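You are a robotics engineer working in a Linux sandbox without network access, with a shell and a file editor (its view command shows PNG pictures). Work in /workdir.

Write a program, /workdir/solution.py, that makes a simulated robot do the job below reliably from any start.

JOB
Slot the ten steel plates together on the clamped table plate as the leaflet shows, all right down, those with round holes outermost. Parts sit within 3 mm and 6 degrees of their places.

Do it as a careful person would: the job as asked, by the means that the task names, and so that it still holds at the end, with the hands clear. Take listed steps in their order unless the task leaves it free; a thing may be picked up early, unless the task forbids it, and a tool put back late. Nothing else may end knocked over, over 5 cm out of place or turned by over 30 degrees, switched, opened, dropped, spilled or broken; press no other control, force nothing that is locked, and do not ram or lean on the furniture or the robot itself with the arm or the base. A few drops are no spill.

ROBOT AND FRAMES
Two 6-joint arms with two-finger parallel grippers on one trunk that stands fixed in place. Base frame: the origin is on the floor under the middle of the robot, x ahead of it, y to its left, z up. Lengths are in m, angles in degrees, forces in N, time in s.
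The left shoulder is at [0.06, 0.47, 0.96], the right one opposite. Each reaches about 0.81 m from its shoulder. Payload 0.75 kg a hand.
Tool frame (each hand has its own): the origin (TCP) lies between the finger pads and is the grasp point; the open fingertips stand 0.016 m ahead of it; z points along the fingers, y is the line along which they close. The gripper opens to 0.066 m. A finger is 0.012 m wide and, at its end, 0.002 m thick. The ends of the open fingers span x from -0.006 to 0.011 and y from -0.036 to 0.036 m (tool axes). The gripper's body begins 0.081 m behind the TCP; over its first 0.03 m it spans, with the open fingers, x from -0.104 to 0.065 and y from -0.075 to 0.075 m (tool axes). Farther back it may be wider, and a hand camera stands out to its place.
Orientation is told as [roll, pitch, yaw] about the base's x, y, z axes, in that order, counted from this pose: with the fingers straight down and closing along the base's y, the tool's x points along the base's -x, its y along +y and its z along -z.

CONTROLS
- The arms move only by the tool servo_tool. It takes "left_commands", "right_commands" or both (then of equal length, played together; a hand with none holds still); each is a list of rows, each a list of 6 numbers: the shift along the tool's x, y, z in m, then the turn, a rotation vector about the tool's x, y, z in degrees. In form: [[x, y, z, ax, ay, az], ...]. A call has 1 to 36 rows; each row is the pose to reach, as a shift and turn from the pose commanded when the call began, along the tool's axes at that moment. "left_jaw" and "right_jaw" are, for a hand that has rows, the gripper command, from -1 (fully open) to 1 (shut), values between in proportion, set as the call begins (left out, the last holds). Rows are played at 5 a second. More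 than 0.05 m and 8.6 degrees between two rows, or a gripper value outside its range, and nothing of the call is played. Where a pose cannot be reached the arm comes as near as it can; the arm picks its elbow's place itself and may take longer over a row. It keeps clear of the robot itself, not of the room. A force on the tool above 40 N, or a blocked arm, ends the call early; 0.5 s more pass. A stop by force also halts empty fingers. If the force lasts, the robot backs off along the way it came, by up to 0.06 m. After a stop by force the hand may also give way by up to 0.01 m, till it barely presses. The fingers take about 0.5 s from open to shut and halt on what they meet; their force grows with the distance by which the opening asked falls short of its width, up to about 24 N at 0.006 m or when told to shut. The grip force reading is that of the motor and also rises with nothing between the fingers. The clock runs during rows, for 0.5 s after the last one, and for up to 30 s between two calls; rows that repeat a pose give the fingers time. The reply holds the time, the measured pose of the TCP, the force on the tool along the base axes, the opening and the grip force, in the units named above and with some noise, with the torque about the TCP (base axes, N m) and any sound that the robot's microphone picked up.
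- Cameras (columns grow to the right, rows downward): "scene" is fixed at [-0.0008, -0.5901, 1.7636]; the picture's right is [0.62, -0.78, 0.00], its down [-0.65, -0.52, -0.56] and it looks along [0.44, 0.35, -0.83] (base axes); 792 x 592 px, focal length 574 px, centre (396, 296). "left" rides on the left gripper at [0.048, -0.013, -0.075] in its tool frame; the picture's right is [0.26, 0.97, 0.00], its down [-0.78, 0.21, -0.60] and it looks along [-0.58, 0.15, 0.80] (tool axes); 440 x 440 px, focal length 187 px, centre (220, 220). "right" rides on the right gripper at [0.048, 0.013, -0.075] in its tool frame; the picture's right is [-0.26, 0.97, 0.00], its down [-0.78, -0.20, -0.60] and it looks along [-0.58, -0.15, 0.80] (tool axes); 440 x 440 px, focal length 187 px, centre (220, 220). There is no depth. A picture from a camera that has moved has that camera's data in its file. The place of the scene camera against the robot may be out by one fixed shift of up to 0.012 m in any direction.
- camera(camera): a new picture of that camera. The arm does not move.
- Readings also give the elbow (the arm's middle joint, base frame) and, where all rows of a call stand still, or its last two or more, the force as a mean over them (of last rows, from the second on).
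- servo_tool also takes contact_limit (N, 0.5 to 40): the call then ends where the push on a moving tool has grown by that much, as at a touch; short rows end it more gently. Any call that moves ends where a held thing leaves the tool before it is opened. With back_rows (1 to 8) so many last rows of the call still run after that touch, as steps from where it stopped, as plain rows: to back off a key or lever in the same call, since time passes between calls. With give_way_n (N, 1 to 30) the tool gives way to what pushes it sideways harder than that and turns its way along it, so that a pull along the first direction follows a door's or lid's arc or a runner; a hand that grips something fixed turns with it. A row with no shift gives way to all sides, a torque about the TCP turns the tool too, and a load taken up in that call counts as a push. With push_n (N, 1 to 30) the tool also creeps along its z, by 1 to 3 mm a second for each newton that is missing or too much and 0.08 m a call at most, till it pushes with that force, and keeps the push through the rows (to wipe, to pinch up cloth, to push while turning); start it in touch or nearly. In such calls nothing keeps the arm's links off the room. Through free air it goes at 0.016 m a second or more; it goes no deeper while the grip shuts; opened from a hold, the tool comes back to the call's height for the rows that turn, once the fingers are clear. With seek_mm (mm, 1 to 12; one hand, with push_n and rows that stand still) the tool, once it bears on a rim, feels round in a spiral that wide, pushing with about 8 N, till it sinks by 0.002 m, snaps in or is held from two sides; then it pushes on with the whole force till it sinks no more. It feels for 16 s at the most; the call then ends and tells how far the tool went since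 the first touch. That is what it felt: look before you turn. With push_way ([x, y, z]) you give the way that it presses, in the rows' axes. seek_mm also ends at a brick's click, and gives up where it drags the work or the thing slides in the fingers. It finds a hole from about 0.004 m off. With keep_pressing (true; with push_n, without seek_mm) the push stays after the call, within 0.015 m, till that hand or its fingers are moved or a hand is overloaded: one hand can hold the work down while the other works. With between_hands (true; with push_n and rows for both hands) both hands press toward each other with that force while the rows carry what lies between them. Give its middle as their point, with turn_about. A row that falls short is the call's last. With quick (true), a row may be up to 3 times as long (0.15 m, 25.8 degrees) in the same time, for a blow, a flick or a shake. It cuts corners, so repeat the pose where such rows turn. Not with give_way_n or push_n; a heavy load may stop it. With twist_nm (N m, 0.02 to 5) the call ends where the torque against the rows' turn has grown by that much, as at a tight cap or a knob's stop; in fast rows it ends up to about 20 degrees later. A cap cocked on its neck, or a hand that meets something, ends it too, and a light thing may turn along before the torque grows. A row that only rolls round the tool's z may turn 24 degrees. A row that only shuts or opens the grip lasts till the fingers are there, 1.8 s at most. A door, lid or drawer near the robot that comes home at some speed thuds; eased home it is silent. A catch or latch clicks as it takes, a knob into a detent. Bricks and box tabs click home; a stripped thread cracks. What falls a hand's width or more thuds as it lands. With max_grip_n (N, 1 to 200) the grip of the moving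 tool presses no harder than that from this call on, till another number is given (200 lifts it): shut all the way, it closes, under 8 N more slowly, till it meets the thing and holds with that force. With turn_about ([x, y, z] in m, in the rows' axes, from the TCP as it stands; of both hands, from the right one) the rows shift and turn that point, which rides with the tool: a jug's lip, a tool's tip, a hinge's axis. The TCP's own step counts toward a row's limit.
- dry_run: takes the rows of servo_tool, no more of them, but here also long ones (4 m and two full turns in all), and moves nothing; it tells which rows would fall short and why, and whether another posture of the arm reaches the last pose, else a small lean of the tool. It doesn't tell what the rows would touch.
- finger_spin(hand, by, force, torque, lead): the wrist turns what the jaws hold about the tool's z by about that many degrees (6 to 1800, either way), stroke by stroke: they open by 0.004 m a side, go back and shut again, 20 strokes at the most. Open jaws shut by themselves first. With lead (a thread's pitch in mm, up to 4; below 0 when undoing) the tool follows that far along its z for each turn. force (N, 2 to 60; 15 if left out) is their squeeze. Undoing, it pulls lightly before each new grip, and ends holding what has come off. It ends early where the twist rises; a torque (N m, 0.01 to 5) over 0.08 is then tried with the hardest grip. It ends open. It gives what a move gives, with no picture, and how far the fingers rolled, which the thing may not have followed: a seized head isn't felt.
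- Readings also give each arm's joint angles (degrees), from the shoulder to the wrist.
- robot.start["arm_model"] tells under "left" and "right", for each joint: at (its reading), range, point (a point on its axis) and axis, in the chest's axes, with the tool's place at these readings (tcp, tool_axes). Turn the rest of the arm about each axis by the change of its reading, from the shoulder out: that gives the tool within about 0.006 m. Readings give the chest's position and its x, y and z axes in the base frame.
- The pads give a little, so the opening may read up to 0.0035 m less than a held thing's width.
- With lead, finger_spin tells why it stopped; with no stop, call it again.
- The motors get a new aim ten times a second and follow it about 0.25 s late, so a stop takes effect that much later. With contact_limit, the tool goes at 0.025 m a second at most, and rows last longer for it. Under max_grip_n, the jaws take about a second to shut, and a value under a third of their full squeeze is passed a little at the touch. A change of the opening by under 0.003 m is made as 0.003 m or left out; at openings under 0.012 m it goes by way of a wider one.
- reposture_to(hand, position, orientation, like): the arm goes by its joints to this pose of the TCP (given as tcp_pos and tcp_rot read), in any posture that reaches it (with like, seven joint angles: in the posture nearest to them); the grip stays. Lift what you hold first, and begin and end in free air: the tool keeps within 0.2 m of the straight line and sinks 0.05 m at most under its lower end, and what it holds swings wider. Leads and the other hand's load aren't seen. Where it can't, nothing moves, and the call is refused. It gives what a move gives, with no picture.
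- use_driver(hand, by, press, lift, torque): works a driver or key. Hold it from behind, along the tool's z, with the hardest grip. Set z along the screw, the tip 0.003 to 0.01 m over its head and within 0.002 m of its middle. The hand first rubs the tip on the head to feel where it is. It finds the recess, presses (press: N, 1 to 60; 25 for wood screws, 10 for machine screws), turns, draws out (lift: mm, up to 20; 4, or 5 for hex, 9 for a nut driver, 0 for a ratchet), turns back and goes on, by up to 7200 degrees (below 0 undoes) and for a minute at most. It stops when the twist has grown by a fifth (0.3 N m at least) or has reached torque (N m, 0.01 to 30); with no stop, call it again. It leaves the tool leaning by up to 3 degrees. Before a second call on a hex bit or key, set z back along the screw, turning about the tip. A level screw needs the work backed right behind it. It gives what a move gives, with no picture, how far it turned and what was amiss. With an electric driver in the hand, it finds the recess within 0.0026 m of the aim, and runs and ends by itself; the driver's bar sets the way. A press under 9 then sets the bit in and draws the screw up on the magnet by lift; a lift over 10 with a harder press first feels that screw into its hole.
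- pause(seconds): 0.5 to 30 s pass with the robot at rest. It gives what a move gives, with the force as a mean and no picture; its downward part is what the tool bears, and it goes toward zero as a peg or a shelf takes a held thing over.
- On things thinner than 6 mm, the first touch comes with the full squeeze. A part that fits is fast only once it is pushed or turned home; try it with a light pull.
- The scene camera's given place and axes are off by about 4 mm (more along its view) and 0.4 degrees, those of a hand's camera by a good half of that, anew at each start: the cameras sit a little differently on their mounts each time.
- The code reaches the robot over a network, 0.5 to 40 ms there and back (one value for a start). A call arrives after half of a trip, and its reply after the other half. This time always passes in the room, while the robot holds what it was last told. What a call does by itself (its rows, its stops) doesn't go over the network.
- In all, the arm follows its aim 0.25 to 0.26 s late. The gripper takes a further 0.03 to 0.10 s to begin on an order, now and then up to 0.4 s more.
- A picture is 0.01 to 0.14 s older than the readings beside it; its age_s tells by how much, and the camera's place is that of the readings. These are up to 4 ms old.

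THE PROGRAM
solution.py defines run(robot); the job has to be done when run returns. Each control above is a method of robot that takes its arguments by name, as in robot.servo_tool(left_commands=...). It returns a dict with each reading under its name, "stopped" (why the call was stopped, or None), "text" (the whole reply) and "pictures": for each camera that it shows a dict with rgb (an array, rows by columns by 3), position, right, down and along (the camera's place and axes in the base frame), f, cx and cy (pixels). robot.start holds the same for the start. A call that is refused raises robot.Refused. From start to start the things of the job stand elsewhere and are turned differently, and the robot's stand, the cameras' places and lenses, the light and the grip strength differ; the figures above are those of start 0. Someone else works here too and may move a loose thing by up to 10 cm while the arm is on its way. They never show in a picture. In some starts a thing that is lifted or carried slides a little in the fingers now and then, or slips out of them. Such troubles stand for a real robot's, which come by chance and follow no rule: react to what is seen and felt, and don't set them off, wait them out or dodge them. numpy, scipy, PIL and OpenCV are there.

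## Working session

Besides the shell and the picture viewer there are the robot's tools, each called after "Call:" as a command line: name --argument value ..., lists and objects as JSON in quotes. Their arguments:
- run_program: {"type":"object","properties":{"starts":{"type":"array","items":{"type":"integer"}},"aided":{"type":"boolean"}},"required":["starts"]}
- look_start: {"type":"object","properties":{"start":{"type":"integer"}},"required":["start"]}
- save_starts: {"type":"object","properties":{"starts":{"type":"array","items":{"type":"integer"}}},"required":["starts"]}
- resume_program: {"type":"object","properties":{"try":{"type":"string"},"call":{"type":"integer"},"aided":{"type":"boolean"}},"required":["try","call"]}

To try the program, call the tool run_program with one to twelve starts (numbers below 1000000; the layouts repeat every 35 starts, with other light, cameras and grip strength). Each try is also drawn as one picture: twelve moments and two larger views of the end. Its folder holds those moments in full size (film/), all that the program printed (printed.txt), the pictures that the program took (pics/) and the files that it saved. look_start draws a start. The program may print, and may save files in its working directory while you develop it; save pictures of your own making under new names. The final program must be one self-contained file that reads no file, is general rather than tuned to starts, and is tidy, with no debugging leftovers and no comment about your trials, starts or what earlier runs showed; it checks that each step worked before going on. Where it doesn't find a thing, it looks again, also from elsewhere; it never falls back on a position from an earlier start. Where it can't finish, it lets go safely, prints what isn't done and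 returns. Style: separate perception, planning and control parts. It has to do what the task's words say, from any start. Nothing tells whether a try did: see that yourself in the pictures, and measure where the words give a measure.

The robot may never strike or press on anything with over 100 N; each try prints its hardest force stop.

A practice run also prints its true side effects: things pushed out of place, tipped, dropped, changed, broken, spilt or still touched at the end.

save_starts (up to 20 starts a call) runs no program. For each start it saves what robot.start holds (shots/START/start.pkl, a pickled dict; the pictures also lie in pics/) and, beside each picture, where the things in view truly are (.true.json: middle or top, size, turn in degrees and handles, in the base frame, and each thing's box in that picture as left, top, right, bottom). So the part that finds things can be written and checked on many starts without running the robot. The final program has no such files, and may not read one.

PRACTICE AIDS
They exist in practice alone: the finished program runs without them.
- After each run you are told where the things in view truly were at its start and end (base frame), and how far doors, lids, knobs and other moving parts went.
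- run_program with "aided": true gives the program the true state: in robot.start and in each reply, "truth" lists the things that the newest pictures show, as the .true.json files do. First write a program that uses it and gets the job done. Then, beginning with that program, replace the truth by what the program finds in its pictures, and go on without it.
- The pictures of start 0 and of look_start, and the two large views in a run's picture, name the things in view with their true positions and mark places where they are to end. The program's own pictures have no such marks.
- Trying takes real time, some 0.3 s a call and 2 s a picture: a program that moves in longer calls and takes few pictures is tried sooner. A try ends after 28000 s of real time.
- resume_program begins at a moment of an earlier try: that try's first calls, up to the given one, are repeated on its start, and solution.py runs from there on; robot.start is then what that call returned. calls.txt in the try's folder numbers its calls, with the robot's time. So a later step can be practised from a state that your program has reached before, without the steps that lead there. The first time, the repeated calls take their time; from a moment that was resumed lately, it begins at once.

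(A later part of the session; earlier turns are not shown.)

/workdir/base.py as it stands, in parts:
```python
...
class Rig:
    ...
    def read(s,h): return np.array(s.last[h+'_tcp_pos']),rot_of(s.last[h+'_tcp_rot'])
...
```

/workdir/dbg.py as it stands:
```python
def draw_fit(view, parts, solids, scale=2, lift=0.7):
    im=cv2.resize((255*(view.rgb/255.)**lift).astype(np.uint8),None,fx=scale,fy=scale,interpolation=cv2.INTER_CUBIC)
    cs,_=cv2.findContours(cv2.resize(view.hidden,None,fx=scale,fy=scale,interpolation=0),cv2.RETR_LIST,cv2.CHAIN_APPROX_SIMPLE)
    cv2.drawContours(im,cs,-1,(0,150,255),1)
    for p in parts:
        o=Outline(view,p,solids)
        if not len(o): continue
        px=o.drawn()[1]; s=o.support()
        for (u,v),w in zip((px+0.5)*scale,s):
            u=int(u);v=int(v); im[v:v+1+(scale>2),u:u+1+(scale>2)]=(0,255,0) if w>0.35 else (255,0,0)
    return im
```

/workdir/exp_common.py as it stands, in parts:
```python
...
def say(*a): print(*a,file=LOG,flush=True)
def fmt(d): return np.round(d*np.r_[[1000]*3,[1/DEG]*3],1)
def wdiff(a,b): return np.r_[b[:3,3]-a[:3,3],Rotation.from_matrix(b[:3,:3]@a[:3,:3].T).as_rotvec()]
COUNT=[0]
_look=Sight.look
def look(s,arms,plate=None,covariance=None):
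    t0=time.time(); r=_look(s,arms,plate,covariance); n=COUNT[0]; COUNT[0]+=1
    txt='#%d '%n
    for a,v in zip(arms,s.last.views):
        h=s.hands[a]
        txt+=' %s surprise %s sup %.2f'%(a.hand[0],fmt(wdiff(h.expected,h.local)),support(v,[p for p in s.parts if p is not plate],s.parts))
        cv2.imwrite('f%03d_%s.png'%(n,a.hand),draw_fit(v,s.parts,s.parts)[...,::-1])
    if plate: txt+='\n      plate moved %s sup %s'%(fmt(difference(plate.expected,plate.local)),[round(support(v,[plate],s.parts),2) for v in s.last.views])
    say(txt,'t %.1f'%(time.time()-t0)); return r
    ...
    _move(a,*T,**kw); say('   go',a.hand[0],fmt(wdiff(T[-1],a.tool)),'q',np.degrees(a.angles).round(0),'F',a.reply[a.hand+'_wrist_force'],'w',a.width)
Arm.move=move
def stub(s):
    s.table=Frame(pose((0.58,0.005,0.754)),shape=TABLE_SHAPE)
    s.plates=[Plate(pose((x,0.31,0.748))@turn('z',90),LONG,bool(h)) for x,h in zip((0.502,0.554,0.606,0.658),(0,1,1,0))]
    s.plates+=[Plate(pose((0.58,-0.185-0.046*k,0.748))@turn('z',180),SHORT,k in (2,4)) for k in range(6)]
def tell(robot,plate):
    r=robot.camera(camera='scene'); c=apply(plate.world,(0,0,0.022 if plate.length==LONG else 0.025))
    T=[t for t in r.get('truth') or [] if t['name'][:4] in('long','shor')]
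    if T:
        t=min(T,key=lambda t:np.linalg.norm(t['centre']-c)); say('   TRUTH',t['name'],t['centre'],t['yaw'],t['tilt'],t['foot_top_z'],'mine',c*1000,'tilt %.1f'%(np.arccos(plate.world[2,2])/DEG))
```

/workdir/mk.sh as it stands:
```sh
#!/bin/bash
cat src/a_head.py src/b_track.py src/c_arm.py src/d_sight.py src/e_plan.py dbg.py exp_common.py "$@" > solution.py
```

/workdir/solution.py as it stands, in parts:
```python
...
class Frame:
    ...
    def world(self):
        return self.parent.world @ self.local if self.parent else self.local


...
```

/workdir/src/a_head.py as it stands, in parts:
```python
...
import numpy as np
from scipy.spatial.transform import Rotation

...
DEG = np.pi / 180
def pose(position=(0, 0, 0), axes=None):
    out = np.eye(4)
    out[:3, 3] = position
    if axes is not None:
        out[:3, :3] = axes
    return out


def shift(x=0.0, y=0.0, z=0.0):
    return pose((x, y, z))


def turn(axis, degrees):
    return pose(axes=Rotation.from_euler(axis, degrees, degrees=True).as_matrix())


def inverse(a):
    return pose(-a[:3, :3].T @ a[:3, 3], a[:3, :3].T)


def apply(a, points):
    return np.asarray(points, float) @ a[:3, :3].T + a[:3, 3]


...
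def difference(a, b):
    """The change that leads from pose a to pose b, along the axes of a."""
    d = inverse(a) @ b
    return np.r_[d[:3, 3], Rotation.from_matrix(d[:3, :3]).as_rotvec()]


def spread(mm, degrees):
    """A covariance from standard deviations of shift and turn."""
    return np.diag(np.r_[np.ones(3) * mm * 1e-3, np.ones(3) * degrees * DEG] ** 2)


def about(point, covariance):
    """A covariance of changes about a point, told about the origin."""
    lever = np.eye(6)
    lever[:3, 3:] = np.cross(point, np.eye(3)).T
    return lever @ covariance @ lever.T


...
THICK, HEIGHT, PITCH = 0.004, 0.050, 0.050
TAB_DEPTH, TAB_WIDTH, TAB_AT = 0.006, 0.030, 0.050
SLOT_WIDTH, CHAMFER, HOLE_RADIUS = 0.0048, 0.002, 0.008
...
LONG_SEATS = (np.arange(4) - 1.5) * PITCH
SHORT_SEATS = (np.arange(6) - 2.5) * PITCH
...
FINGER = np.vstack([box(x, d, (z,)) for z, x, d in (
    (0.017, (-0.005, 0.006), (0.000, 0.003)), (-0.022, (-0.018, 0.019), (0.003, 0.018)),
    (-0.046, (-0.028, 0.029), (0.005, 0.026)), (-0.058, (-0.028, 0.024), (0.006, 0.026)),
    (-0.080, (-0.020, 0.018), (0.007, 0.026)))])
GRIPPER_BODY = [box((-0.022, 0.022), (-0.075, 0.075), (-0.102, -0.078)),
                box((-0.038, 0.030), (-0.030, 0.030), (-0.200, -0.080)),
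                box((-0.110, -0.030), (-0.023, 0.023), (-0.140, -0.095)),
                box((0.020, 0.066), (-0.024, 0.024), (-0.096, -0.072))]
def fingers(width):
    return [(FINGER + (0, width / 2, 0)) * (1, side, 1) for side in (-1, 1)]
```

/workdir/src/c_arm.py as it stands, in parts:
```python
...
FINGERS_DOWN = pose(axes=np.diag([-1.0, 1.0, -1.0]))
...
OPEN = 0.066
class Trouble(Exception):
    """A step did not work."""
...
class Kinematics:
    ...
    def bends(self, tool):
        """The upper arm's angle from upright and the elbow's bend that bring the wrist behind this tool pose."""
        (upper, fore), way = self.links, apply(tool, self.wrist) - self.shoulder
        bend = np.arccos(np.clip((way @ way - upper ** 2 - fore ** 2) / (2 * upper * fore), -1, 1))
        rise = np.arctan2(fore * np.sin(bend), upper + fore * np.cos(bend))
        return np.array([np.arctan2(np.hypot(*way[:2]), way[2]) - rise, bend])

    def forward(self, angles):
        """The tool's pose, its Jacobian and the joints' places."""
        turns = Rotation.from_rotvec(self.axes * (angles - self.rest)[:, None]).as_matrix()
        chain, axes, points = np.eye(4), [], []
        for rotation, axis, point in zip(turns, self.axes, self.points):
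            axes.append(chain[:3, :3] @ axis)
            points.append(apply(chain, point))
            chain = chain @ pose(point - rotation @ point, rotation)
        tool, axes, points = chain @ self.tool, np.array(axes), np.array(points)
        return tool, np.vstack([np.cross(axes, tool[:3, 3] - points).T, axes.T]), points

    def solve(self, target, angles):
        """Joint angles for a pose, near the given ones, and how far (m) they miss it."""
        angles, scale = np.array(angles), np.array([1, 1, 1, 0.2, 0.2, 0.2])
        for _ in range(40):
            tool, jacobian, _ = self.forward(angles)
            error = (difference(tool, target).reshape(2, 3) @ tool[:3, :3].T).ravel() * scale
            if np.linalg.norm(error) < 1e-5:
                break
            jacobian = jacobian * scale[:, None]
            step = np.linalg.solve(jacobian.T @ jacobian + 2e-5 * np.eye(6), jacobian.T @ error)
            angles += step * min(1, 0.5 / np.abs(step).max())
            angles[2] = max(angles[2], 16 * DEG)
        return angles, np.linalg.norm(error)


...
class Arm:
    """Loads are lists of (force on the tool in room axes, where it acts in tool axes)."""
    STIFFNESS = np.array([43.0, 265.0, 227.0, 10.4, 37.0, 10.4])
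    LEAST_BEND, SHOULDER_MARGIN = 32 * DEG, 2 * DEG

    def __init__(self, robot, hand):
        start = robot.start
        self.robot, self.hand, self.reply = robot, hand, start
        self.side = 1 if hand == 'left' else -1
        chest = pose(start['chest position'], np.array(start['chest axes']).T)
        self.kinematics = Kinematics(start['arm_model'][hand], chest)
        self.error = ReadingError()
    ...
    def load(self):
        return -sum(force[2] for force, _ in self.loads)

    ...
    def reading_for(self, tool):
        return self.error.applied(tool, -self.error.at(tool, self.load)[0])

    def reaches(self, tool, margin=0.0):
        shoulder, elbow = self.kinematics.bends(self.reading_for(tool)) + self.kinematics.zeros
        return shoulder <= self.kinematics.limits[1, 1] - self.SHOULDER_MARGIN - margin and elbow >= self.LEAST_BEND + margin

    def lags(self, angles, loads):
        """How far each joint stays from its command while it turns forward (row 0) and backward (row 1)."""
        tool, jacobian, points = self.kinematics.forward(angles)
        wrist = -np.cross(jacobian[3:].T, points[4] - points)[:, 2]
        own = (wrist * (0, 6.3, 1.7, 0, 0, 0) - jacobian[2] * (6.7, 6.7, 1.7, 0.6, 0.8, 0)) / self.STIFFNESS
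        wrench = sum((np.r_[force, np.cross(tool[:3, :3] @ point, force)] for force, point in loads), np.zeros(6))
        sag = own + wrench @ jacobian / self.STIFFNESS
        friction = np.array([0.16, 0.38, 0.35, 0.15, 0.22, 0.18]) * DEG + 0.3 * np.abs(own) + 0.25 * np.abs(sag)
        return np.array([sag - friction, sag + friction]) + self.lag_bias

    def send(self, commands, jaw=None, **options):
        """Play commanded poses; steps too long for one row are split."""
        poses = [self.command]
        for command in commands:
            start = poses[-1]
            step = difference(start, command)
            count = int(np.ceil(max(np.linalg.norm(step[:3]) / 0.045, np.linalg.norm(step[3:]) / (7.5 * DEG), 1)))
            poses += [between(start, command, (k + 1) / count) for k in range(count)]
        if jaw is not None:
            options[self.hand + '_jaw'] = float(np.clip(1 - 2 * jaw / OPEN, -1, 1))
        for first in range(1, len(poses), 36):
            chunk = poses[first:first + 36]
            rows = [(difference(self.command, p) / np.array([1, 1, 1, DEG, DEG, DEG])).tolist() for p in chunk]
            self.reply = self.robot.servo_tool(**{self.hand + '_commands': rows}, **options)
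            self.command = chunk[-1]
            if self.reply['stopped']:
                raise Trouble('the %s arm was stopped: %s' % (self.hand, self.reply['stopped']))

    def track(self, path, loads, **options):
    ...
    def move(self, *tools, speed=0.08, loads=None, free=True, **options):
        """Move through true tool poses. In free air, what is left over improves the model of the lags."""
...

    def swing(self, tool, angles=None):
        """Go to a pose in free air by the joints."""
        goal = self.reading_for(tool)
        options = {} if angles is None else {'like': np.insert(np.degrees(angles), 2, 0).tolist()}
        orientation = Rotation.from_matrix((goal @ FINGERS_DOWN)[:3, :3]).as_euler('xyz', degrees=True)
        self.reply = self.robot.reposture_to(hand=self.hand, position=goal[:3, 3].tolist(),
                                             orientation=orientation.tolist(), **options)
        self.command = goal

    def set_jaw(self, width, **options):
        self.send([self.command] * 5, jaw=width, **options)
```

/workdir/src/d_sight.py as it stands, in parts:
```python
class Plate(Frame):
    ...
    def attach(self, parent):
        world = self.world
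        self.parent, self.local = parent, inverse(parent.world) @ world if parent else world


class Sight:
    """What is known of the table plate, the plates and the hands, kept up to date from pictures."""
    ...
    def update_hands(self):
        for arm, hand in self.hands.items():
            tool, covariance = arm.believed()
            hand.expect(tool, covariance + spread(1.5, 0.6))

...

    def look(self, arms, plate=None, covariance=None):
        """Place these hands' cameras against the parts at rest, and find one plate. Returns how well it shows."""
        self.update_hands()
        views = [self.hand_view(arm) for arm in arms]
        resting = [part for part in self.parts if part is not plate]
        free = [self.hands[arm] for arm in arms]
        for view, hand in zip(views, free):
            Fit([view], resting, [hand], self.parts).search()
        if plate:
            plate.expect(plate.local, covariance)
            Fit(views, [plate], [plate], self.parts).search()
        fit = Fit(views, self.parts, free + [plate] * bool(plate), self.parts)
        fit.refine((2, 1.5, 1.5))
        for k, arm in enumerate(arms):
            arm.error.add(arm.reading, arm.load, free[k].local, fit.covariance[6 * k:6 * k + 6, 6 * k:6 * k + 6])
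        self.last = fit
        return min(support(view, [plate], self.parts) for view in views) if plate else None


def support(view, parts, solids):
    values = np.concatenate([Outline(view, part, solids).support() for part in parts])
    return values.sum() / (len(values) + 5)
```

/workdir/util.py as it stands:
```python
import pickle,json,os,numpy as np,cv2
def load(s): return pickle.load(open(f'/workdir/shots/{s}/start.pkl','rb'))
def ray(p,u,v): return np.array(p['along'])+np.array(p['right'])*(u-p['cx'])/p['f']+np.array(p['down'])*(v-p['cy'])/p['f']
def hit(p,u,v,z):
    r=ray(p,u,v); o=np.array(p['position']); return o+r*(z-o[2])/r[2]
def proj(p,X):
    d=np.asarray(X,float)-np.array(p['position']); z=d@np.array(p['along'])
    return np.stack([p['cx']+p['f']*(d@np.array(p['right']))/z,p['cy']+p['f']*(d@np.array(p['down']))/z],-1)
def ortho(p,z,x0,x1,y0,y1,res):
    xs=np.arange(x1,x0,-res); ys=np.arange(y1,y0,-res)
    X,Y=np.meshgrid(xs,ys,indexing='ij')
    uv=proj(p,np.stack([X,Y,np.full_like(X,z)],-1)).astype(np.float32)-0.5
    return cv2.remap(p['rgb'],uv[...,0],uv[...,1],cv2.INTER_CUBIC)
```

View /workdir/v/a.png

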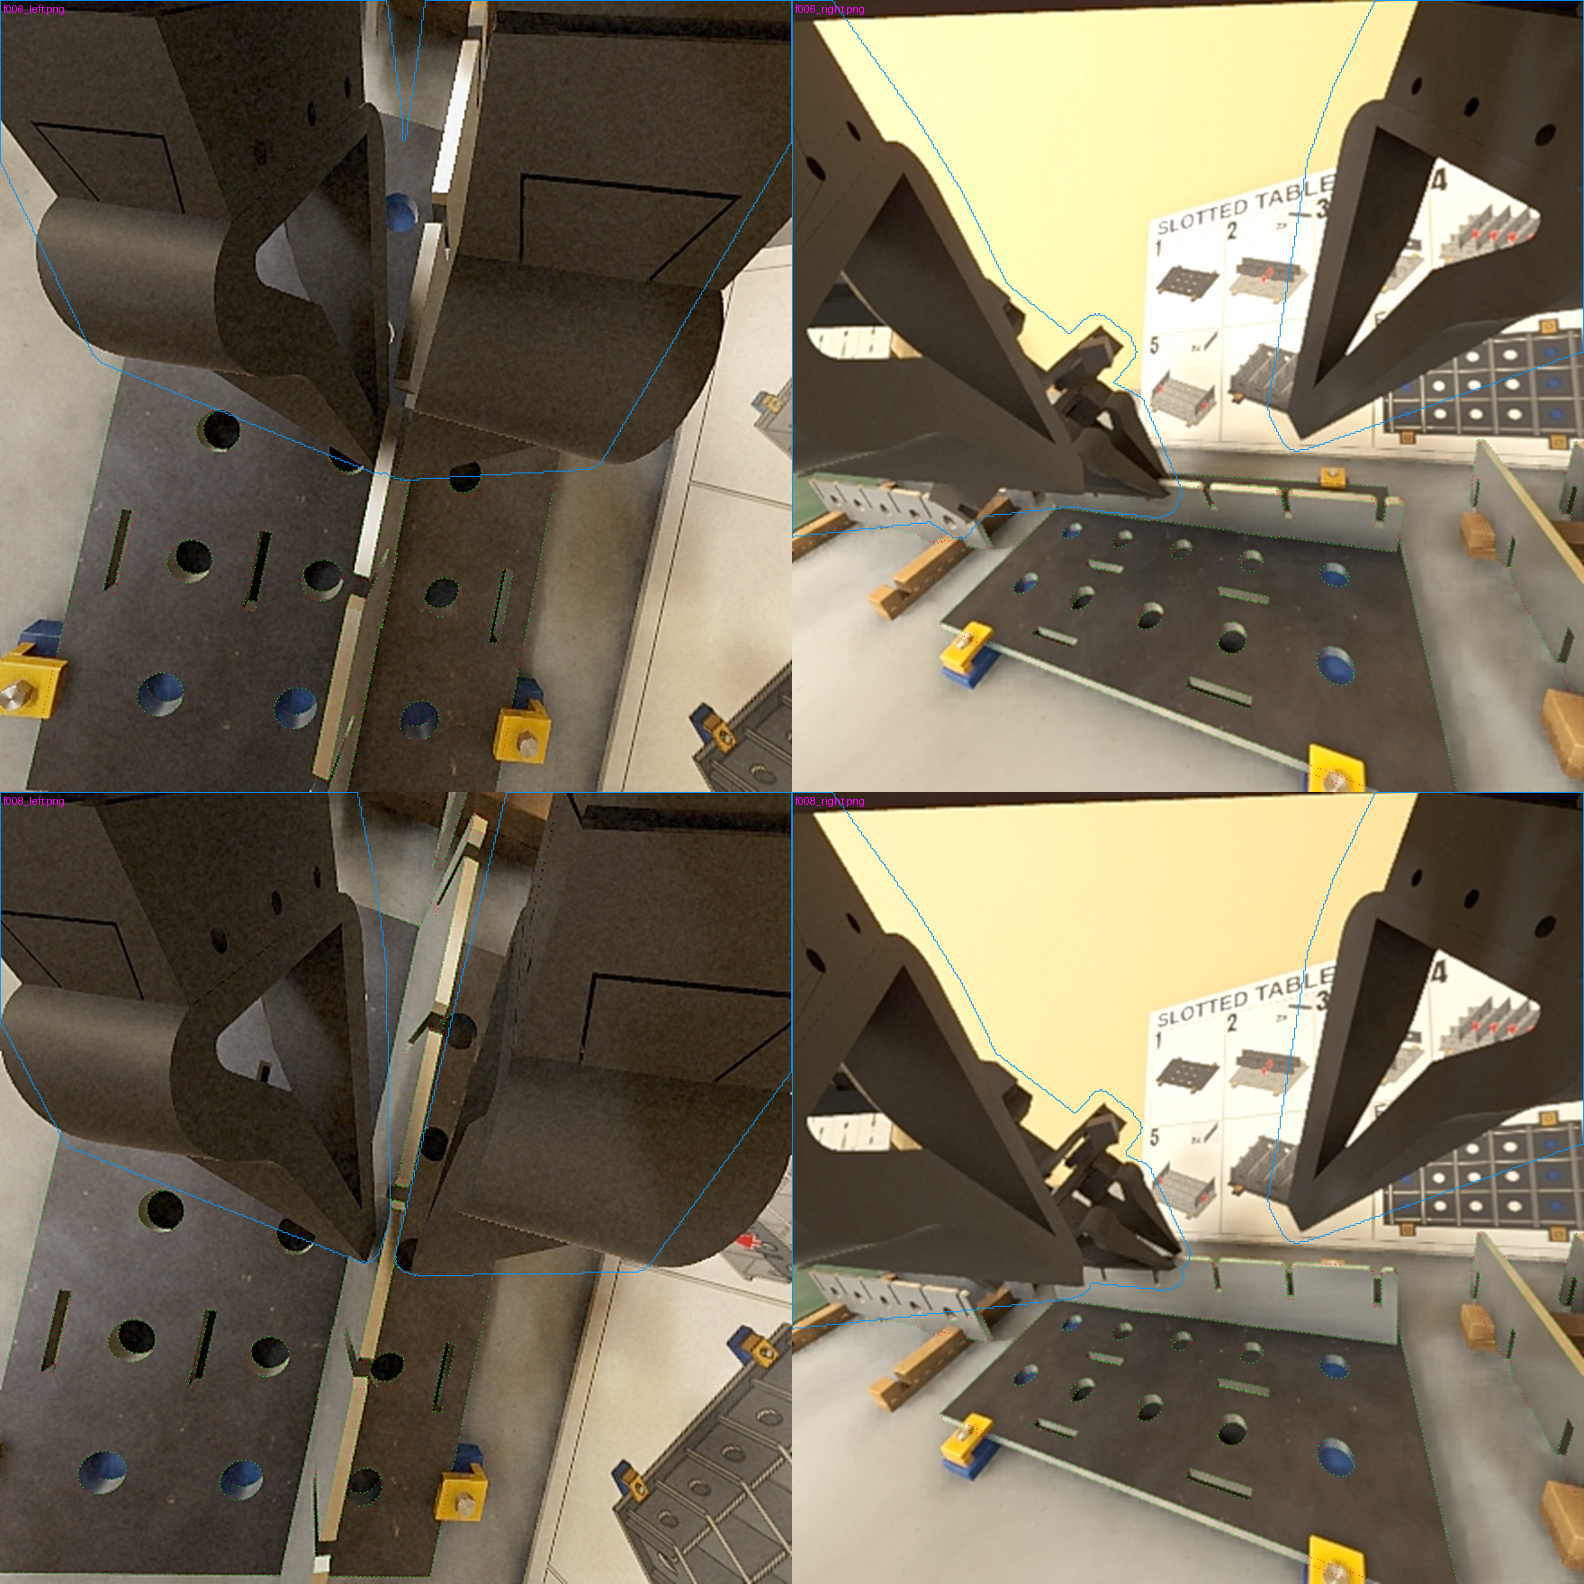

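```bash
cd /workdir && python3 - <<'EOF'
c=open('src/c_arm.py').read()
c=c.replace('''    def forward(self, angles):''','''    def posture(self, tool):
        """The joint angles for a pose with the elbow up and the wrist bent down."""
        way, rest = apply(tool, self.wrist) - self.shoulder, self.points[4] - self.shoulder
        waist = self.rest[0] + (np.arctan2(way[1], way[0]) - np.arctan2(rest[1], rest[0])) * self.axes[0, 2]
        angles = np.r_[waist, self.bends(tool) + self.zeros, 0, 1, 0]
        angles[5] = difference(self.forward(angles)[0], tool)[5] * np.sign(self.axes[5] @ self.tool[:3, 2])
        angles = self.solve(tool, angles)[0]
        if np.sin(angles[4]) < 0:
            angles[3:] = angles[3] + np.pi, -angles[4], angles[5] + np.pi
        return (angles + np.pi) % (2 * np.pi) - np.pi

    def forward(self, angles):''')
c=c.replace("LEAST_BEND, SHOULDER_MARGIN = 32 * DEG, 2 * DEG","LEAST_BEND, SHOULDER_MARGIN = 35 * DEG, 2.5 * DEG")
c=c.replace('''    def lags(self, angles, loads):''','''    def at_ease(self, tool):
        """Whether a pose is in reach and well off the wrist's limits and its stretched-out posture."""
        if not self.reaches(tool, DEG):
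            return False
        angles = self.kinematics.posture(self.reading_for(tool))
        inside = np.abs(angles[3:] - self.kinematics.limits[3:].mean(1)) < np.ptp(self.kinematics.limits[3:], axis=1) / 2 - 8 * DEG
        return inside.all() and angles[4] > 13 * DEG

    def lags(self, angles, loads):''')
c=c.replace('''            self.command = chunk[-1]
            if self.reply['stopped']:
''','''            self.command = chunk[-1]
            if self.reply['stopped']:
                self.command = self.reading
''')
c=c.replace('''    def swing(self, tool, angles=None):''','''    def swing(self, tool):''')
c=c.replace('''        options = {} if angles is None else {'like': np.insert(np.degrees(angles), 2, 0).tolist()}
''','''        like = np.insert(np.degrees(self.kinematics.posture(goal)), 2, 0)
''')
c=c.replace("orientation=orientation.tolist(), **options)","orientation=orientation.tolist(), like=like.tolist())")
open('src/c_arm.py','w').write(c)

d=open('src/d_sight.py').read()
d=d.replace('''    def look(self, arms, plate=None, covariance=None):''','''    def look(self, arms, plate=None, covariance=None, steady=False):''')
d=d.replace("if part is not plate]","if steady or part is not plate]")
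open('src/d_sight.py','w').write(d)
EOF
cat > src/e_plan.py <<'EOF'


# ======================================================================================
# Planning. A plate's x points to the side that the hand leans to
# ======================================================================================
UP = np.array([0.0, 0.0, 1.0])
GRIP_DEPTH, FORK = 0.004, 0.013


def skin(corners, step):
    """Points all over the surface of a convex solid."""
    points = []
    for a, b, c in corners[ConvexHull(corners).simplices]:
        count = int(max(np.linalg.norm(b - a), np.linalg.norm(c - a)) / step) + 1
        points += [a + (b - a) * i / count + (c - a) * j / count for i in range(count + 1) for j in range(count + 1 - i)]
    points = np.array(points)
    return points[np.unique(np.round(points / step), axis=0, return_index=True)[1]]


FINGER_SKIN = skin(FINGER, 0.003)
BODY_SKIN = np.vstack([skin(piece, 0.008) for piece in GRIPPER_BODY])


def gripper_skin(tool, width):
    return apply(tool, np.vstack([(FINGER_SKIN + (0, width / 2, 0)) * (1, side, 1) for side in (-1, 1)] + [BODY_SKIN]))


def clearance(points, plates):
    """How far the points stay from the plates."""
    gaps = [np.abs(apply(inverse(plate.world), points) - (0, 0, HEIGHT / 2)) - (plate.length / 2, THICK / 2, HEIGHT / 2)
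            for plate in plates]
    return min([np.linalg.norm(np.maximum(gap, 0), axis=1).min() for gap in gaps] + [1.0])


def facing(place, direction):
    """A plate's pose, turned round if need be so that its x points that way."""
    return place if place[:3, 0] @ direction > 0 else place @ turn('z', 180)


def grip_pose(offset, lean, depth=GRIP_DEPTH):
    """The tool on a plate's top edge, leaning in the plate's plane, its camera on the upper side."""
    return shift(offset, 0, HEIGHT - depth) @ turn('y', lean) @ FINGERS_DOWN


def least_tilt(arm, tool_at, start=0, margin=0.0):
    """The least tilt at which the arm reaches tool_at(tilt)."""
    for tilt in range(start, 45):
        if arm.reaches(tool_at(tilt), margin):
            return tilt
    raise Trouble('a place is out of the %s arm\'s reach' % arm.hand)


def in_reach(arm, place, grip):
    """The tool's pose for a plate in this place, tilted toward the arm's shoulder as far as the reach calls for."""
    side = np.sign(apply(inverse(place), arm.kinematics.shoulder)[1])

    def tool_at(tilt):
        return place @ turn('x', -side * tilt) @ grip
    return tool_at(least_tilt(arm, tool_at))


def perched(seat, tilt, across, height):
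    """A long plate tilted toward the seat's y, with the low edge of its tabs at this place over the slots."""
    return seat @ shift(0, across, height) @ turn('x', -tilt) @ shift(0, -THICK / 2, TAB_DEPTH)


def wedged(seat, tilt):
    """A tilted long plate with its tabs as deep in the slots as the tilt lets them."""
    sine, cosine = np.sin(tilt * DEG), np.cos(tilt * DEG)
    depth = min((SLOT_WIDTH - THICK * cosine) / max(sine, 1e-3), TAB_DEPTH)
    return perched(seat, tilt, SLOT_WIDTH / 2 - depth * sine, -depth * cosine)


TAB_EDGES = np.array([(x, THICK / 2, -TAB_DEPTH) for x in (-TAB_AT, TAB_AT)])


def tab_edges(place, seat):
    """Where the low edges of a long plate's two tabs lie in the seat's frame."""
    return apply(inverse(seat) @ place, TAB_EDGES)


def fork_pose(seat, offset, lean, tilt, across):
    """Open fingers astride a seated plate, the tip on the seat's y side that far from the plate's middle."""
    tip = shift(offset - 0.016 * np.sin(lean * DEG), across, HEIGHT - 0.012)
    return seat @ tip @ turn('x', -tilt) @ turn('y', lean) @ FINGERS_DOWN @ shift(0, -FORK / 2, -0.016)


def watching(target, heading, pitch, distance):
    """A tool pose from which the hand's camera sees a point past the open fingers."""
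    return pose(target) @ turn('z', heading) @ turn('y', -pitch) @ FINGERS_DOWN @ shift(-0.015, 0, -distance)


def watch_pose(arm, place, busy):
    """A near pose for this arm to see the face of a plate from, clear of the other hand at the poses busy."""
    target = apply(place, (-0.02, 0, HEIGHT / 2))
    normal = place[:3, 1] * np.sign(place[:3, 1] @ (target - arm.kinematics.shoulder))
    face = np.arctan2(normal[1], normal[0]) / DEG
    aside = np.sign(np.cross(normal, target - arm.kinematics.shoulder)[2])
    other = cKDTree(np.vstack([gripper_skin(tool, 0.03)[::3] for tool in busy]))
    for distance in np.arange(0.13, 0.35, 0.02):
        for swerve, pitch in ((25, 40), (35, 45), (45, 45)):
            tool = watching(target, face + aside * swerve, pitch, distance)
            if arm.at_ease(tool) and other.query(gripper_skin(tool, OPEN)[::3], distance_upper_bound=0.1)[0].min() > 0.05:
                return tool
    raise Trouble('no place for the %s hand to watch from' % arm.hand)
EOF
sed -i 's/^from scipy.spatial.transform import Rotation/from scipy.spatial import ConvexHull, cKDTree\nfrom scipy.spatial.transform import Rotation/' src/a_head.py
cat > src/f_job.py <<'EOF'


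# ======================================================================================
# Control: a hand at work on a plate, with the other hand's camera looking on
# ======================================================================================
class Hand:
    FRICTION = 0.35
    CARRY = 0.085

    def __init__(self, arm, sight):
        self.arm, self.sight = arm, sight
        self.helper = None
        self.plate = None
        self.pads = np.eye(4)
        self.watching = False

    # ---- seeing -----------------------------------------------------------------------
    @property
    def place(self):
        return self.arm.tool @ self.plate.local

    def watch(self, tool):
        if self.arm.width < OPEN - 0.005:
            self.arm.set_jaw(OPEN)
        self.arm.swing(tool)
        self.sight.look([self.arm])
        self.watching = True

    @property
    def eyes(self):
        return [self.arm] + [self.helper.arm] * self.helper.watching

    def see_held(self):
        """Measure how the plate lies in the fingers; it may have slid."""
        plate = self.plate
        pad = apply(inverse(plate.local), (0, 0, 0.005))
        for mm, degrees in (((2, 1.5, 2), (1.5, 1.5, 0.7)), ((8, 1.5, 6), (1.5, 10, 0.7))):
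            before = plate.local
            if self.sight.look(self.eyes, plate, about(pad, spread(np.array(mm), np.array(degrees)))) > 0.4:
                return
            plate.local = before
        raise Trouble('the plate is not seen in the %s hand' % self.arm.hand)

    def see_standing(self, plate, lean=4):
        return self.sight.look(self.eyes, plate, spread(np.array([1.5, 1.5, 3]), np.array([lean, 1.5, 1])))

    # ---- moving a held plate ----------------------------------------------------------
    def loads(self, support=0.0, slide_to=None):
        """The plate's weight, and the push and the friction of what it rests on."""
        plate = self.plate
        loads = [(-plate.shape.weight * UP, apply(plate.local, (0, 0, HEIGHT / 2)))]
        for foot in TAB_EDGES:
            way = np.zeros(3) if slide_to is None else (apply(slide_to, foot) - apply(self.place, foot)) * (1, 1, 0)
            drag = self.FRICTION * way / max(np.linalg.norm(way), 0.001)
            loads.append(((UP - drag) * support / 2, apply(plate.local, foot)))
        return loads

    def bring(self, *places, **options):
        self.arm.move(*[place @ inverse(self.plate.local) for place in places], **options)

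    def press(self, place, support, speed=0.015, slide=False):
        self.bring(place, speed=speed, loads=self.loads(support, place if slide else None), free=False)

    def miss(self, place):
        """How far the plate's lower corners are from where they would be in this place: along, across, up."""
        corners = [(x, 0, 0) for x in (-0.075, 0.075)]
        return np.abs(apply(inverse(place) @ self.place, corners) - corners).max(0)

    def align(self, place, tolerance, speed=0.04):
        self.bring(place, speed=speed, loads=self.loads())
        self.see_held()
        for _ in range(5):
            if (self.miss(place) < tolerance).all():
                break
            self.bring(place, speed=0.03)

    def carry(self, place):
        """Lift the plate out and carry it over the others to above this place."""
        arm, start, back = self.arm, self.place, inverse(self.plate.local)
        arm.move(in_reach(arm, shift(z=0.03) @ start, back), speed=0.04, loads=self.loads(), free=False)
        top = self.sight.table.world[2, 3] + self.CARRY
        arm.move(*[in_reach(arm, shift(z=top - p[2, 3]) @ p, back) for p in (start, place)], speed=0.12)
        self.see_held()
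        self.pads = shift(0, apply(self.plate.local, apply(inverse(self.plate.local), (0, 0, 0.005)) * (1, 0, 1))[1], 0)

    # ---- taking and letting go --------------------------------------------------------
    def take(self, plate, grip):
        arm = self.arm

        def above(height):
            return in_reach(arm, shift(z=height) @ plate.world, grip @ inverse(self.pads))

        if self.watching or np.linalg.norm(difference(arm.tool, above(0.09))[3:]) > 45 * DEG:
            arm.swing(above(0.11))
        self.watching = False
        level = shift(z=max(above(0.09)[2, 3] - arm.tool[2, 3], 0))
        arm.move(in_reach(arm, level @ arm.tool @ inverse(grip), grip), above(0.09), above(0.04), speed=0.15, jaw=0.026)
        for height in (0.0, 0.0):
            if self.sight.look([arm], plate, spread(1.5, np.array([2, 0.7, 0.7])), steady=True) < 0.4:
                raise Trouble('the plate is not where it was')
            arm.move(above(height), speed=0.04)
        self.close_on(plate)

    def close_on(self, plate):
        self.arm.set_jaw(0)
        if not 0.002 < self.arm.width < 0.006:
            raise Trouble('the %s hand did not get hold of the plate' % self.arm.hand)
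        self.sight.update_hands()
        plate.attach(self.sight.hands[self.arm])
        flat = self.pads @ turn('z', 0 if plate.local[1, 1] > 0 else 180)
        pad = apply(inverse(plate.local), (0, 0, 0.005)) * (1, 0, 1)
        swing = Rotation.align_vectors([flat[:3, 1]], [plate.local[:3, 1]])[0].as_matrix()
        plate.local = pose(apply(self.pads, (0, 0, 0.005)), swing @ plate.local[:3, :3]) @ pose(-pad)
        self.plate = plate
        self.arm.loads = []

    def let_go(self, width=FORK, aside=0.0):
        self.sight.update_hands()
        self.plate.attach(None)
        self.plate = None
        self.arm.send([self.arm.command] * 2, jaw=width)
        self.arm.move(self.arm.tool @ shift(0, aside, 0), speed=0.02, loads=[], free=False)

    def withdraw(self, plate):
        grip = inverse(plate.world) @ self.arm.tool
        self.arm.move(in_reach(self.arm, shift(z=0.04) @ plate.world, grip), speed=0.04, jaw=0.022)

    # ---- long plates ------------------------------------------------------------------
    def tilt_for(self, seat):
        back = inverse(self.plate.local)
        return least_tilt(self.arm, lambda tilt: perched(seat, tilt, -0.002, 0.008) @ back, 15, DEG)

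    def tabs_in(self, seat):
        edges = tab_edges(self.place, seat)
        return edges[:, 2].max() < -0.0012 and np.abs(edges[:, 1]).max() < 0.004

    def lower_into_slots(self, seat):
        tilt = self.tilt_for(seat)
        for _ in range(4):
            self.align(perched(seat, tilt, -0.001, 0.007), (0.001, 0.001, 0.003))
            self.press(perched(seat, tilt, -0.001, -0.001), 5)
            self.press(wedged(seat, tilt), 5, slide=True)
            self.see_held()
            if self.tabs_in(seat):
                return
        raise Trouble('the tabs of a long plate did not go into their slots')

    def slide_into_slots(self, seat, stop, offset, lean):
        """Stand the plate on its tabs short of the seat, take it nearer its end and slide it home."""
        arm, plate = self.arm, self.plate
        tilt = self.tilt_for(stop)
        self.align(perched(stop, tilt, 0, 0.007), (0.002, 0.001, 0.003))
        self.press(perched(stop, tilt, 0, -0.001), 4.5)
        self.see_held()
        self.let_go(aside=(THICK - FORK) / 2)
        grip = grip_pose(offset, lean) @ inverse(self.pads)
        foot = tab_edges(plate.world, stop).mean(0)
        stop = stop @ shift(*foot[:2])
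        tilt = least_tilt(arm, lambda tilt: perched(stop, tilt, 0, 0) @ grip, 10)
        arm.move(perched(stop, tilt, 0, 0) @ grip @ shift(0, (THICK - FORK) / 2, 0), speed=0.03, free=False)
        plate.local = perched(stop, tilt, 0, 0)
        self.see_standing(plate)
        self.close_on(plate)
        self.see_held()
        tilt = self.tilt_for(seat)
        for along, across in ((0.03, 0), (0.012, 0), (0, 0), (0, 0.001), (0, 0), (0.008, 0), (0, 0.001), (0, -0.001)):
            self.press(perched(seat @ shift(along), tilt, across, -0.002 * (along == 0)), plate.shape.weight + 0.7, 0.02, True)
            self.see_held()
            if self.tabs_in(seat):
                return
        raise Trouble('the tabs of a long plate did not go into their slots')

    def stand_up(self, plate, seat, offset, lean):
        """With the open fingers astride it, push a plate that leans in its slots upright, so that it sinks in."""
        def fork(across):
            def tool_at(tilt):
                return fork_pose(seat, offset, lean, tilt, across) @ inverse(self.pads)
            return tool_at(least_tilt(self.arm, tool_at, 10))

        across = 0.003
        for _ in range(4):
            self.arm.move(fork(across), speed=0.015, free=False)
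            plate.local = seat
            self.see_standing(plate)
            tilt = -difference(seat, plate.world)[3] / DEG
            if abs(tilt) < 3:
                break
            across -= 0.0005 * tilt
        self.withdraw(plate)

    # ---- short plates -----------------------------------------------------------------
    def slot_in(self, seat, others):
        """Lower a short plate over the long ones, as far as the fingers have room, and let it go."""
        back = inverse(self.plate.local)
        height = next(h for h in np.arange(0, 0.03, 0.002)
                      if clearance(gripper_skin(shift(z=h) @ seat @ back, FORK), others) > 0.003)
        tops = self.sight.table.world[2, 3] + HEIGHT - seat[2, 3]
        for _ in range(4):
            self.align(shift(z=tops + 0.007) @ seat, (0.0008, 0.0008, 0.003))
            if tops > 0.03:
                self.align(shift(z=0.031) @ seat, (0.001, 0.0008, 0.003), 0.02)
            self.press(shift(z=height) @ seat, 2.5, 0.02)
            self.see_held()
            if self.miss(seat)[2] < height + 0.008:
                plate = self.plate
                self.let_go()
                self.withdraw(plate)
                plate.local = seat
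                return
        raise Trouble('a short plate did not go down')
EOF
python3 - <<'EOF'
e=open('/workdir/exp_common.py').read()
e=e.replace("def look(s,arms,plate=None,covariance=None):","def look(s,arms,plate=None,covariance=None,**kw):").replace("_look(s,arms,plate,covariance)","_look(s,arms,plate,covariance,**kw)")
e=e.replace("[round(support(v,[plate],s.parts),2) for v in s.last.views])","np.array([support(v,[plate],s.parts) for v in s.last.views]))+(' off %s tabs %s'%(fmt(difference(SEAT[0],plate.world)),(tab_edges(plate.world,SEAT[0])[:,1:]*1000).round(1).tolist()) if SEAT else '')")
e=e.replace("COUNT=[0]","COUNT=[0]; SEAT=[]; DATA=[]")
e=e.replace("Arm.move=move","""Arm.move=move
_track=Arm.track
def track(a,path,loads,**kw):
    q0=a.angles; way=_track(a,path,loads,**kw); q=a.angles
    DATA.append(dict(hand=a.hand,q0=q0,q=q,goal=path[-1],cmd=a.kinematics.solve(a.command,q)[0],way=way,loads=loads,path=path,bias=a.lag_bias.copy(),F=a.reply[a.hand+'_wrist_force']))
    pickle.dump(DATA,open('data.pkl','wb')); return way
Arm.track=track
def traced(cls,name):
    f=getattr(cls,name)
    def g(*a,**k): say('>',name); return f(*a,**k)
    setattr(cls,name,g)
for n in 'take carry close_on let_go withdraw lower_into_slots slide_into_slots stand_up slot_in press align watch'.split(): traced(Hand,n)""")
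open('/workdir/exp_common.py','w').write(e)
EOF
cat > exp6.py <<'EOF'
def run(robot):
    L,R=Arm(robot,'left'),Arm(robot,'right'); S=Sight(robot,[L,R]); stub(S)
    HL,HR=Hand(L,S),Hand(R,S); HL.helper,HR.helper=HR,HL
    seats=[S.table.world@shift(x)@turn('z',90) for x in LONG_SEATS]
    L.swing(pose((0.40,0.35,1.0))@FINGERS_DOWN)
    for p,k,offset,lean in ((S.plates[0],2,0.02,32),(S.plates[3],1,0.02,30),(S.plates[2],3,0.02,32),(S.plates[1],0,0.0,30)):
        seat=seats[k]; SEAT[:]=[seat]
        say('=== plate',p.world[:3,3],'to',seat[:3,3])
        g=grip_pose(offset,lean)
        stop=seat@shift(0.06 if k==3 else 0)
        HR.watch(watch_pose(R,seat,[in_reach(L,shift(z=z)@seat@turn('x',-15),g) for z in (0,0.085)]))
        HL.take(p,g); HL.carry(stop); tell(robot,p)
        if k==3: offset=0.08; HL.slide_into_slots(seat,stop,offset,lean)
        else: HL.lower_into_slots(seat)
        tell(robot,p)
        HL.let_go(aside=(THICK-FORK)/2); HL.stand_up(p,seat,offset,lean); HL.see_standing(p); tell(robot,p)
    seats=[S.table.world@shift(0,y)@turn('z',180) for y in SHORT_SEATS]
    station=S.table.world@shift(0,-0.005,0.025)@turn('z',180)
    L.move(in_reach(L,shift(z=0.1)@L.tool@inverse(g),g))
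    R.swing(pose((0.40,-0.35,1.0))@FINGERS_DOWN); HR.watching=False
    for p,k,lean in ((S.plates[4],3,40),(S.plates[5],4,40),(S.plates[7],2,32),(S.plates[9],1,26),(S.plates[6],5,40),(S.plates[8],0,26)):
        say('=== plate',p.world[:3,3],'to',k)
        g=grip_pose(0.046,lean); others=[o for o in S.plates if o is not p]
        for H,seat in ([(HR,station),(HL,seats[k])] if k>2 else [(HR,seats[k])]):
            SEAT[:]=[seat]
            w=watch_pose(H.helper.arm,seat,[in_reach(H.arm,shift(z=z)@s,g) for z in (0,0.085) for s in (seat,station)])
            H.helper.watch(w); H.take(p,g); H.carry(seat); H.slot_in(seat,others); H.see_standing(p); tell(robot,p)
            H.arm.move(in_reach(H.arm,shift(z=0.11)@seat,g),speed=0.12)
            H.arm.swing(pose((0.42,0.25*H.arm.side,1.0))@FINGERS_DOWN) if (k>2) else None
EOF
sed -i 's#src/e_plan.py#src/e_plan.py src/f_job.py#' mk.sh; ./mk.sh exp6.py && cat > t4.py <<'EOF'
from solution import *
import util
class Rb: start=util.load(2)
L,R=Arm(Rb,'left'),Arm(Rb,'right')
for a in (L,R): print(np.degrees(a.kinematics.posture(a.reading)),np.degrees(a.angles))
T=pose((0.58,0.005,0.754))
for k in range(4):
    seat=T@shift(LONG_SEATS[k])@turn('z',90); g=grip_pose(0.02,32)
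    t=time.time(); w=watch_pose(R,seat,[in_reach(L,shift(z=z)@seat@turn('x',-15),g) for z in (0,0.085)]); print(k,w[:3,3],w[:3,2],np.degrees(R.kinematics.posture(w)),time.time()-t)
station=T@shift(0,-0.005,0.025)@turn('z',180)
for A,B,seat,lean in [(R,L,station,40)]+[(R,L,T@shift(0,y)@turn('z',180),l) for y,l in zip(SHORT_SEATS[:3],(26,26,32))]+[(L,R,T@shift(0,y)@turn('z',180),40) for y in SHORT_SEATS[3:]]:
    g=grip_pose(0.046,lean)
    w=watch_pose(B,seat,[in_reach(A,shift(z=z)@s,g) for z in (0,0.085) for s in (seat,station)]); print(seat[1,3],w[:3,3],w[:3,2],np.degrees(B.kinematics.posture(w)),'work',np.degrees(A.kinematics.posture(seat@g)),[A.at_ease(shift(z=z)@seat@g) for z in (0,0.032,0.057)])
for y in (-0.185,-0.231,-0.277,-0.323,-0.369,-0.415): print(y,[l for l in range(15,45,2) if R.at_ease(pose((0.58,y,0.748))@turn('z',180)@grip_pose(0.046,l))])
EOF
python3 t4.py
```

```text
[51.09 12.89 75.44 -0.02 92.56 51.05] [51.09 12.89 75.44 -0.02 92.56 51.05]
[33.87 12.39 79.94 -0.08 88.61 33.83] [33.87 12.39 79.94 -0.08 88.61 33.83]
0 [ 0.42 -0.08  0.91] [ 0.58  0.41 -0.71] [ 52.4   18.06 107.81 -49.84  16.05  61.18] 0.019089221954345703
1 [ 0.47 -0.08  0.91] [ 0.58  0.41 -0.71] [ 47.06  23.08  99.54 -33.42  15.54  41.  ] 0.0179293155670166
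2 [ 0.54 -0.08  0.9 ] [ 0.5   0.5  -0.71] [ 37.3   32.55  86.14  18.4   17.45 -23.12] 0.01520848274230957
3 [ 0.59 -0.08  0.9 ] [ 0.5   0.5  -0.71] [ 33.93  39.95  72.57  19.27  24.27 -25.6 ] 0.018595457077026367
0.0 [0.53 0.15 1.02] [ 0.27 -0.58 -0.77] [ 26.38  22.21  75.8   30.18  52.87 -50.87] work [  53.68   61.59   42.4   -38.54   56.29 -110.03] [np.True_, np.True_, np.True_]Traceback (most recent call last):
  File "/workdir/t4.py", line 13, in <module>
    w=watch_pose(B,seat,[in_reach(A,shift(z=z)@s,g) for z in (0,0.085) for s in (seat,station)]); print(seat[1,3],w[:3,3],w[:3,2],np.degrees(B.kinematics.posture(w)),'work',np.degrees(A.kinematics.posture(seat@g)),[A.at_ease(shift(z=z)@seat@g) for z in (0,0.032,0.057)])
  File "/workdir/solution.py", line 882, in watch_pose
    raise Trouble('no place for the %s hand to watch from' % arm.hand)
solution.Trouble: no place for the left hand to watch from
```

```bash
cd /workdir && python3 - <<'EOF'
e=open('src/e_plan.py').read()
e=e.replace("for swerve, pitch in ((25, 40), (35, 45), (45, 45)):","for swerve, pitch in ((25, 40), (35, 35), (10, 45), (25, 55), (45, 45)):")
open('src/e_plan.py','w').write(e)
e=open('exp6.py').read()
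e=e.replace("for s in (seat,station)])","for s in ((seat,station) if k>2 else (seat,))])")
open('exp6.py','w').write(e)
e=open('t4.py').read()
e=e.replace("for s in (seat,station)])","for s in ((seat,station) if A is L else (seat,))])")
open('t4.py','w').write(e)
EOF
./mk.sh exp6.py; python3 t4.py
```

```text
[51.09 12.89 75.44 -0.02 92.56 51.05] [51.09 12.89 75.44 -0.02 92.56 51.05]
[33.87 12.39 79.94 -0.08 88.61 33.83] [33.87 12.39 79.94 -0.08 88.61 33.83]
0 [ 0.4  -0.06  0.88] [ 0.74  0.35 -0.57] [ 60.21  24.85 111.03 -99.68  28.61 123.01] 0.023125886917114258
1 [ 0.45 -0.06  0.88] [ 0.74  0.35 -0.57] [ 54.23  28.51 104.17 -98.85  23.86 117.43] 0.022701263427734375
2 [ 0.5  -0.06  0.88] [ 0.74  0.35 -0.57] [ 49.02  32.92  95.79 -93.37  19.5  107.89] 0.023584365844726562
3 [ 0.59 -0.08  0.9 ] [ 0.5   0.5  -0.71] [ 33.93  39.95  72.57  19.27  24.27 -25.6 ] 0.028692245483398438
0.0 [0.58 0.12 0.95] [ 0.12 -0.7  -0.71] [ 22.95  41.01  59.97  43.64  59.2  -73.59] work [  53.68   61.59   42.4   -38.54   56.29 -110.03] [np.True_, np.True_, np.True_]
-0.12 [0.57 0.03 0.95] [ 0.12 -0.7  -0.71] [ 31.64  52.52  37.84  36.84  61.72 -58.11] work [  42.17   46.4    72.38  -25.05   44.13 -122.36] [np.True_, np.True_, np.True_]
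-0.07 [0.58 0.07 0.94] [ 0.12 -0.7  -0.71] [ 28.36  47.38  50.3   40.75  58.06 -66.36] work [  45.99   53.71   57.85  -23.58   52.13 -122.11] [np.True_, np.True_, np.True_]
-0.02 [0.58 0.12 0.94] [ 0.12 -0.7  -0.71] [ 23.65  41.6   61.03  44.18  57.54 -74.34] work [  50.72   61.68   43.91  -29.5    56.53 -116.69] [np.True_, np.True_, np.True_]
0.030000000000000002 [ 0.57 -0.13  0.97] [ 0.12  0.7  -0.71] [ 22.07  37.53  62.84  43.61  60.23 -73.83] work [  51.85   57.14   56.41  -42.98   47.91 -103.8 ] [np.True_, np.True_, np.True_]
0.08000000000000002 [ 0.56 -0.14  1.02] [ 0.12  0.7  -0.71] [ 21.89  33.22  59.5   41.04  66.02 -68.19] work [ 48.45  49.19  72.62 -48.53  39.99 -98.31] [np.True_, np.True_, np.True_]Traceback (most recent call last):
  File "/workdir/t4.py", line 13, in <module>
    w=watch_pose(B,seat,[in_reach(A,shift(z=z)@s,g) for z in (0,0.085) for s in ((seat,station) if A is L else (seat,))]); print(seat[1,3],w[:3,3],w[:3,2],np.degrees(B.kinematics.posture(w)),'work',np.degrees(A.kinematics.posture(seat@g)),[A.at_ease(shift(z=z)@seat@g) for z in (0,0.032,0.057)])
  File "/workdir/solution.py", line 882, in watch_pose
    raise Trouble('no place for the %s hand to watch from' % arm.hand)
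solution.Trouble: no place for the right hand to watch from
```

```bash
cd /workdir && python3 - <<'EOF'
e=open('src/e_plan.py').read()
i=e.index('def watch_pose')
e=e[:i]+'''def watch_pose(arm, seat, tool, plate):
    """A near pose for this arm to see a plate's face from, all the way from the other hand's tool pose to its seat."""
    target = apply(seat, (-0.02, 0, HEIGHT / 2))
    normal = seat[:3, 1] * np.sign(seat[:3, 1] @ (target - arm.kinematics.shoulder))
    face = np.arctan2(normal[1], normal[0]) / DEG
    aside = np.sign(np.cross(normal, target - arm.kinematics.shoulder)[2])
    busy = np.vstack([gripper_skin(tool, 0.03)[::3], apply(tool @ plate.local, plate.shape.points[::20])])
    busy = cKDTree(np.vstack([busy, busy - UP * 0.04, busy - UP * 0.08]))
    for distance in np.arange(0.13, 0.35, 0.02):
        for swerve, pitch in ((25, 40), (35, 35), (10, 45), (35, 45), (45, 45)):
            tool = watching(target, face + aside * swerve, pitch, distance)
            if arm.at_ease(tool) and busy.query(gripper_skin(tool, OPEN)[::3], distance_upper_bound=0.1)[0].min() > 0.04:
                return tool
    raise Trouble('no place for the %s hand to watch from' % arm.hand)


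def rest_pose(arm):
    """In front of the arm's shoulder, out of the other hand's way."""
    return pose(arm.kinematics.shoulder + (0.34, -0.17 * arm.side, 0.04)) @ turn('z', -30 * arm.side) @ FINGERS_DOWN
'''
open('src/e_plan.py','w').write(e)
f=open('src/f_job.py').read()
f=f.replace('''    def watch(self, tool):
        if self.arm.width < OPEN - 0.005:
            self.arm.set_jaw(OPEN)
        self.arm.swing(tool)
        self.sight.look([self.arm])
        self.watching = True
''','''    def watch(self, seat):
        self.arm.swing(watch_pose(self.arm, seat, self.helper.arm.tool, self.helper.plate))
        self.watching = True

    def rest(self):
        self.arm.swing(rest_pose(self.arm))
        if self.arm.width < OPEN - 0.005:
            self.arm.set_jaw(OPEN)
        self.watching = False
''')
f=f.replace('''        self.see_held()
        self.pads = shift''','''        self.helper.watch(place)
        self.see_held()
        self.pads = shift''')
f=f.replace('''        if self.watching or np.linalg.norm''','''        if np.linalg.norm''').replace('''            arm.swing(above(0.11))
        self.watching = False
''','''            arm.swing(above(0.11))
''')
open('src/f_job.py','w').write(f)
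EOF
cat > exp6.py <<'EOF'
def run(robot):
    L,R=Arm(robot,'left'),Arm(robot,'right'); S=Sight(robot,[L,R]); stub(S)
    HL,HR=Hand(L,S),Hand(R,S); HL.helper,HR.helper=HR,HL
    seats=[S.table.world@shift(x)@turn('z',90) for x in LONG_SEATS]
    HL.rest(); HR.rest()
    for p,k,offset,lean in ((S.plates[0],2,0.02,32),(S.plates[3],1,0.02,30),(S.plates[2],3,0.02,32),(S.plates[1],0,0.0,30)):
        seat=seats[k]; SEAT[:]=[seat]
        say('=== plate',p.world[:3,3],'to',seat[:3,3])
        g=grip_pose(offset,lean)
        stop=seat@shift(0.06 if k==3 else 0)
        HL.take(p,g); HL.carry(stop); tell(robot,p)
        if k==3: offset=0.08; HL.slide_into_slots(seat,stop,offset,lean)
        else: HL.lower_into_slots(seat)
        tell(robot,p)
        HL.let_go(aside=(THICK-FORK)/2); HL.stand_up(p,seat,offset,lean); HL.see_standing(p); tell(robot,p)
        HR.rest()
    seats=[S.table.world@shift(0,y)@turn('z',180) for y in SHORT_SEATS]
    station=S.table.world@shift(0,-0.005,0.025)@turn('z',180)
    L.move(in_reach(L,shift(z=0.1)@L.tool@inverse(g),g)); HL.rest()
    for p,k,lean in ((S.plates[4],3,40),(S.plates[5],4,40),(S.plates[7],2,32),(S.plates[9],1,26),(S.plates[6],5,40),(S.plates[8],0,26)):
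        say('=== plate',p.world[:3,3],'to',k)
        g=grip_pose(0.046,lean); others=[o for o in S.plates if o is not p]
        for H,seat in ([(HR,station),(HL,seats[k])] if k>2 else [(HR,seats[k])]):
            SEAT[:]=[seat]
            H.take(p,g); H.carry(seat); H.slot_in(seat,others); H.see_standing(p); tell(robot,p)
            H.helper.rest()
            H.arm.move(in_reach(H.arm,shift(z=0.11)@seat,g),speed=0.12)
            if k>2: H.rest()
EOF
./mk.sh exp6.py; python3 -c "import solution"
```

```text
(no output)
```

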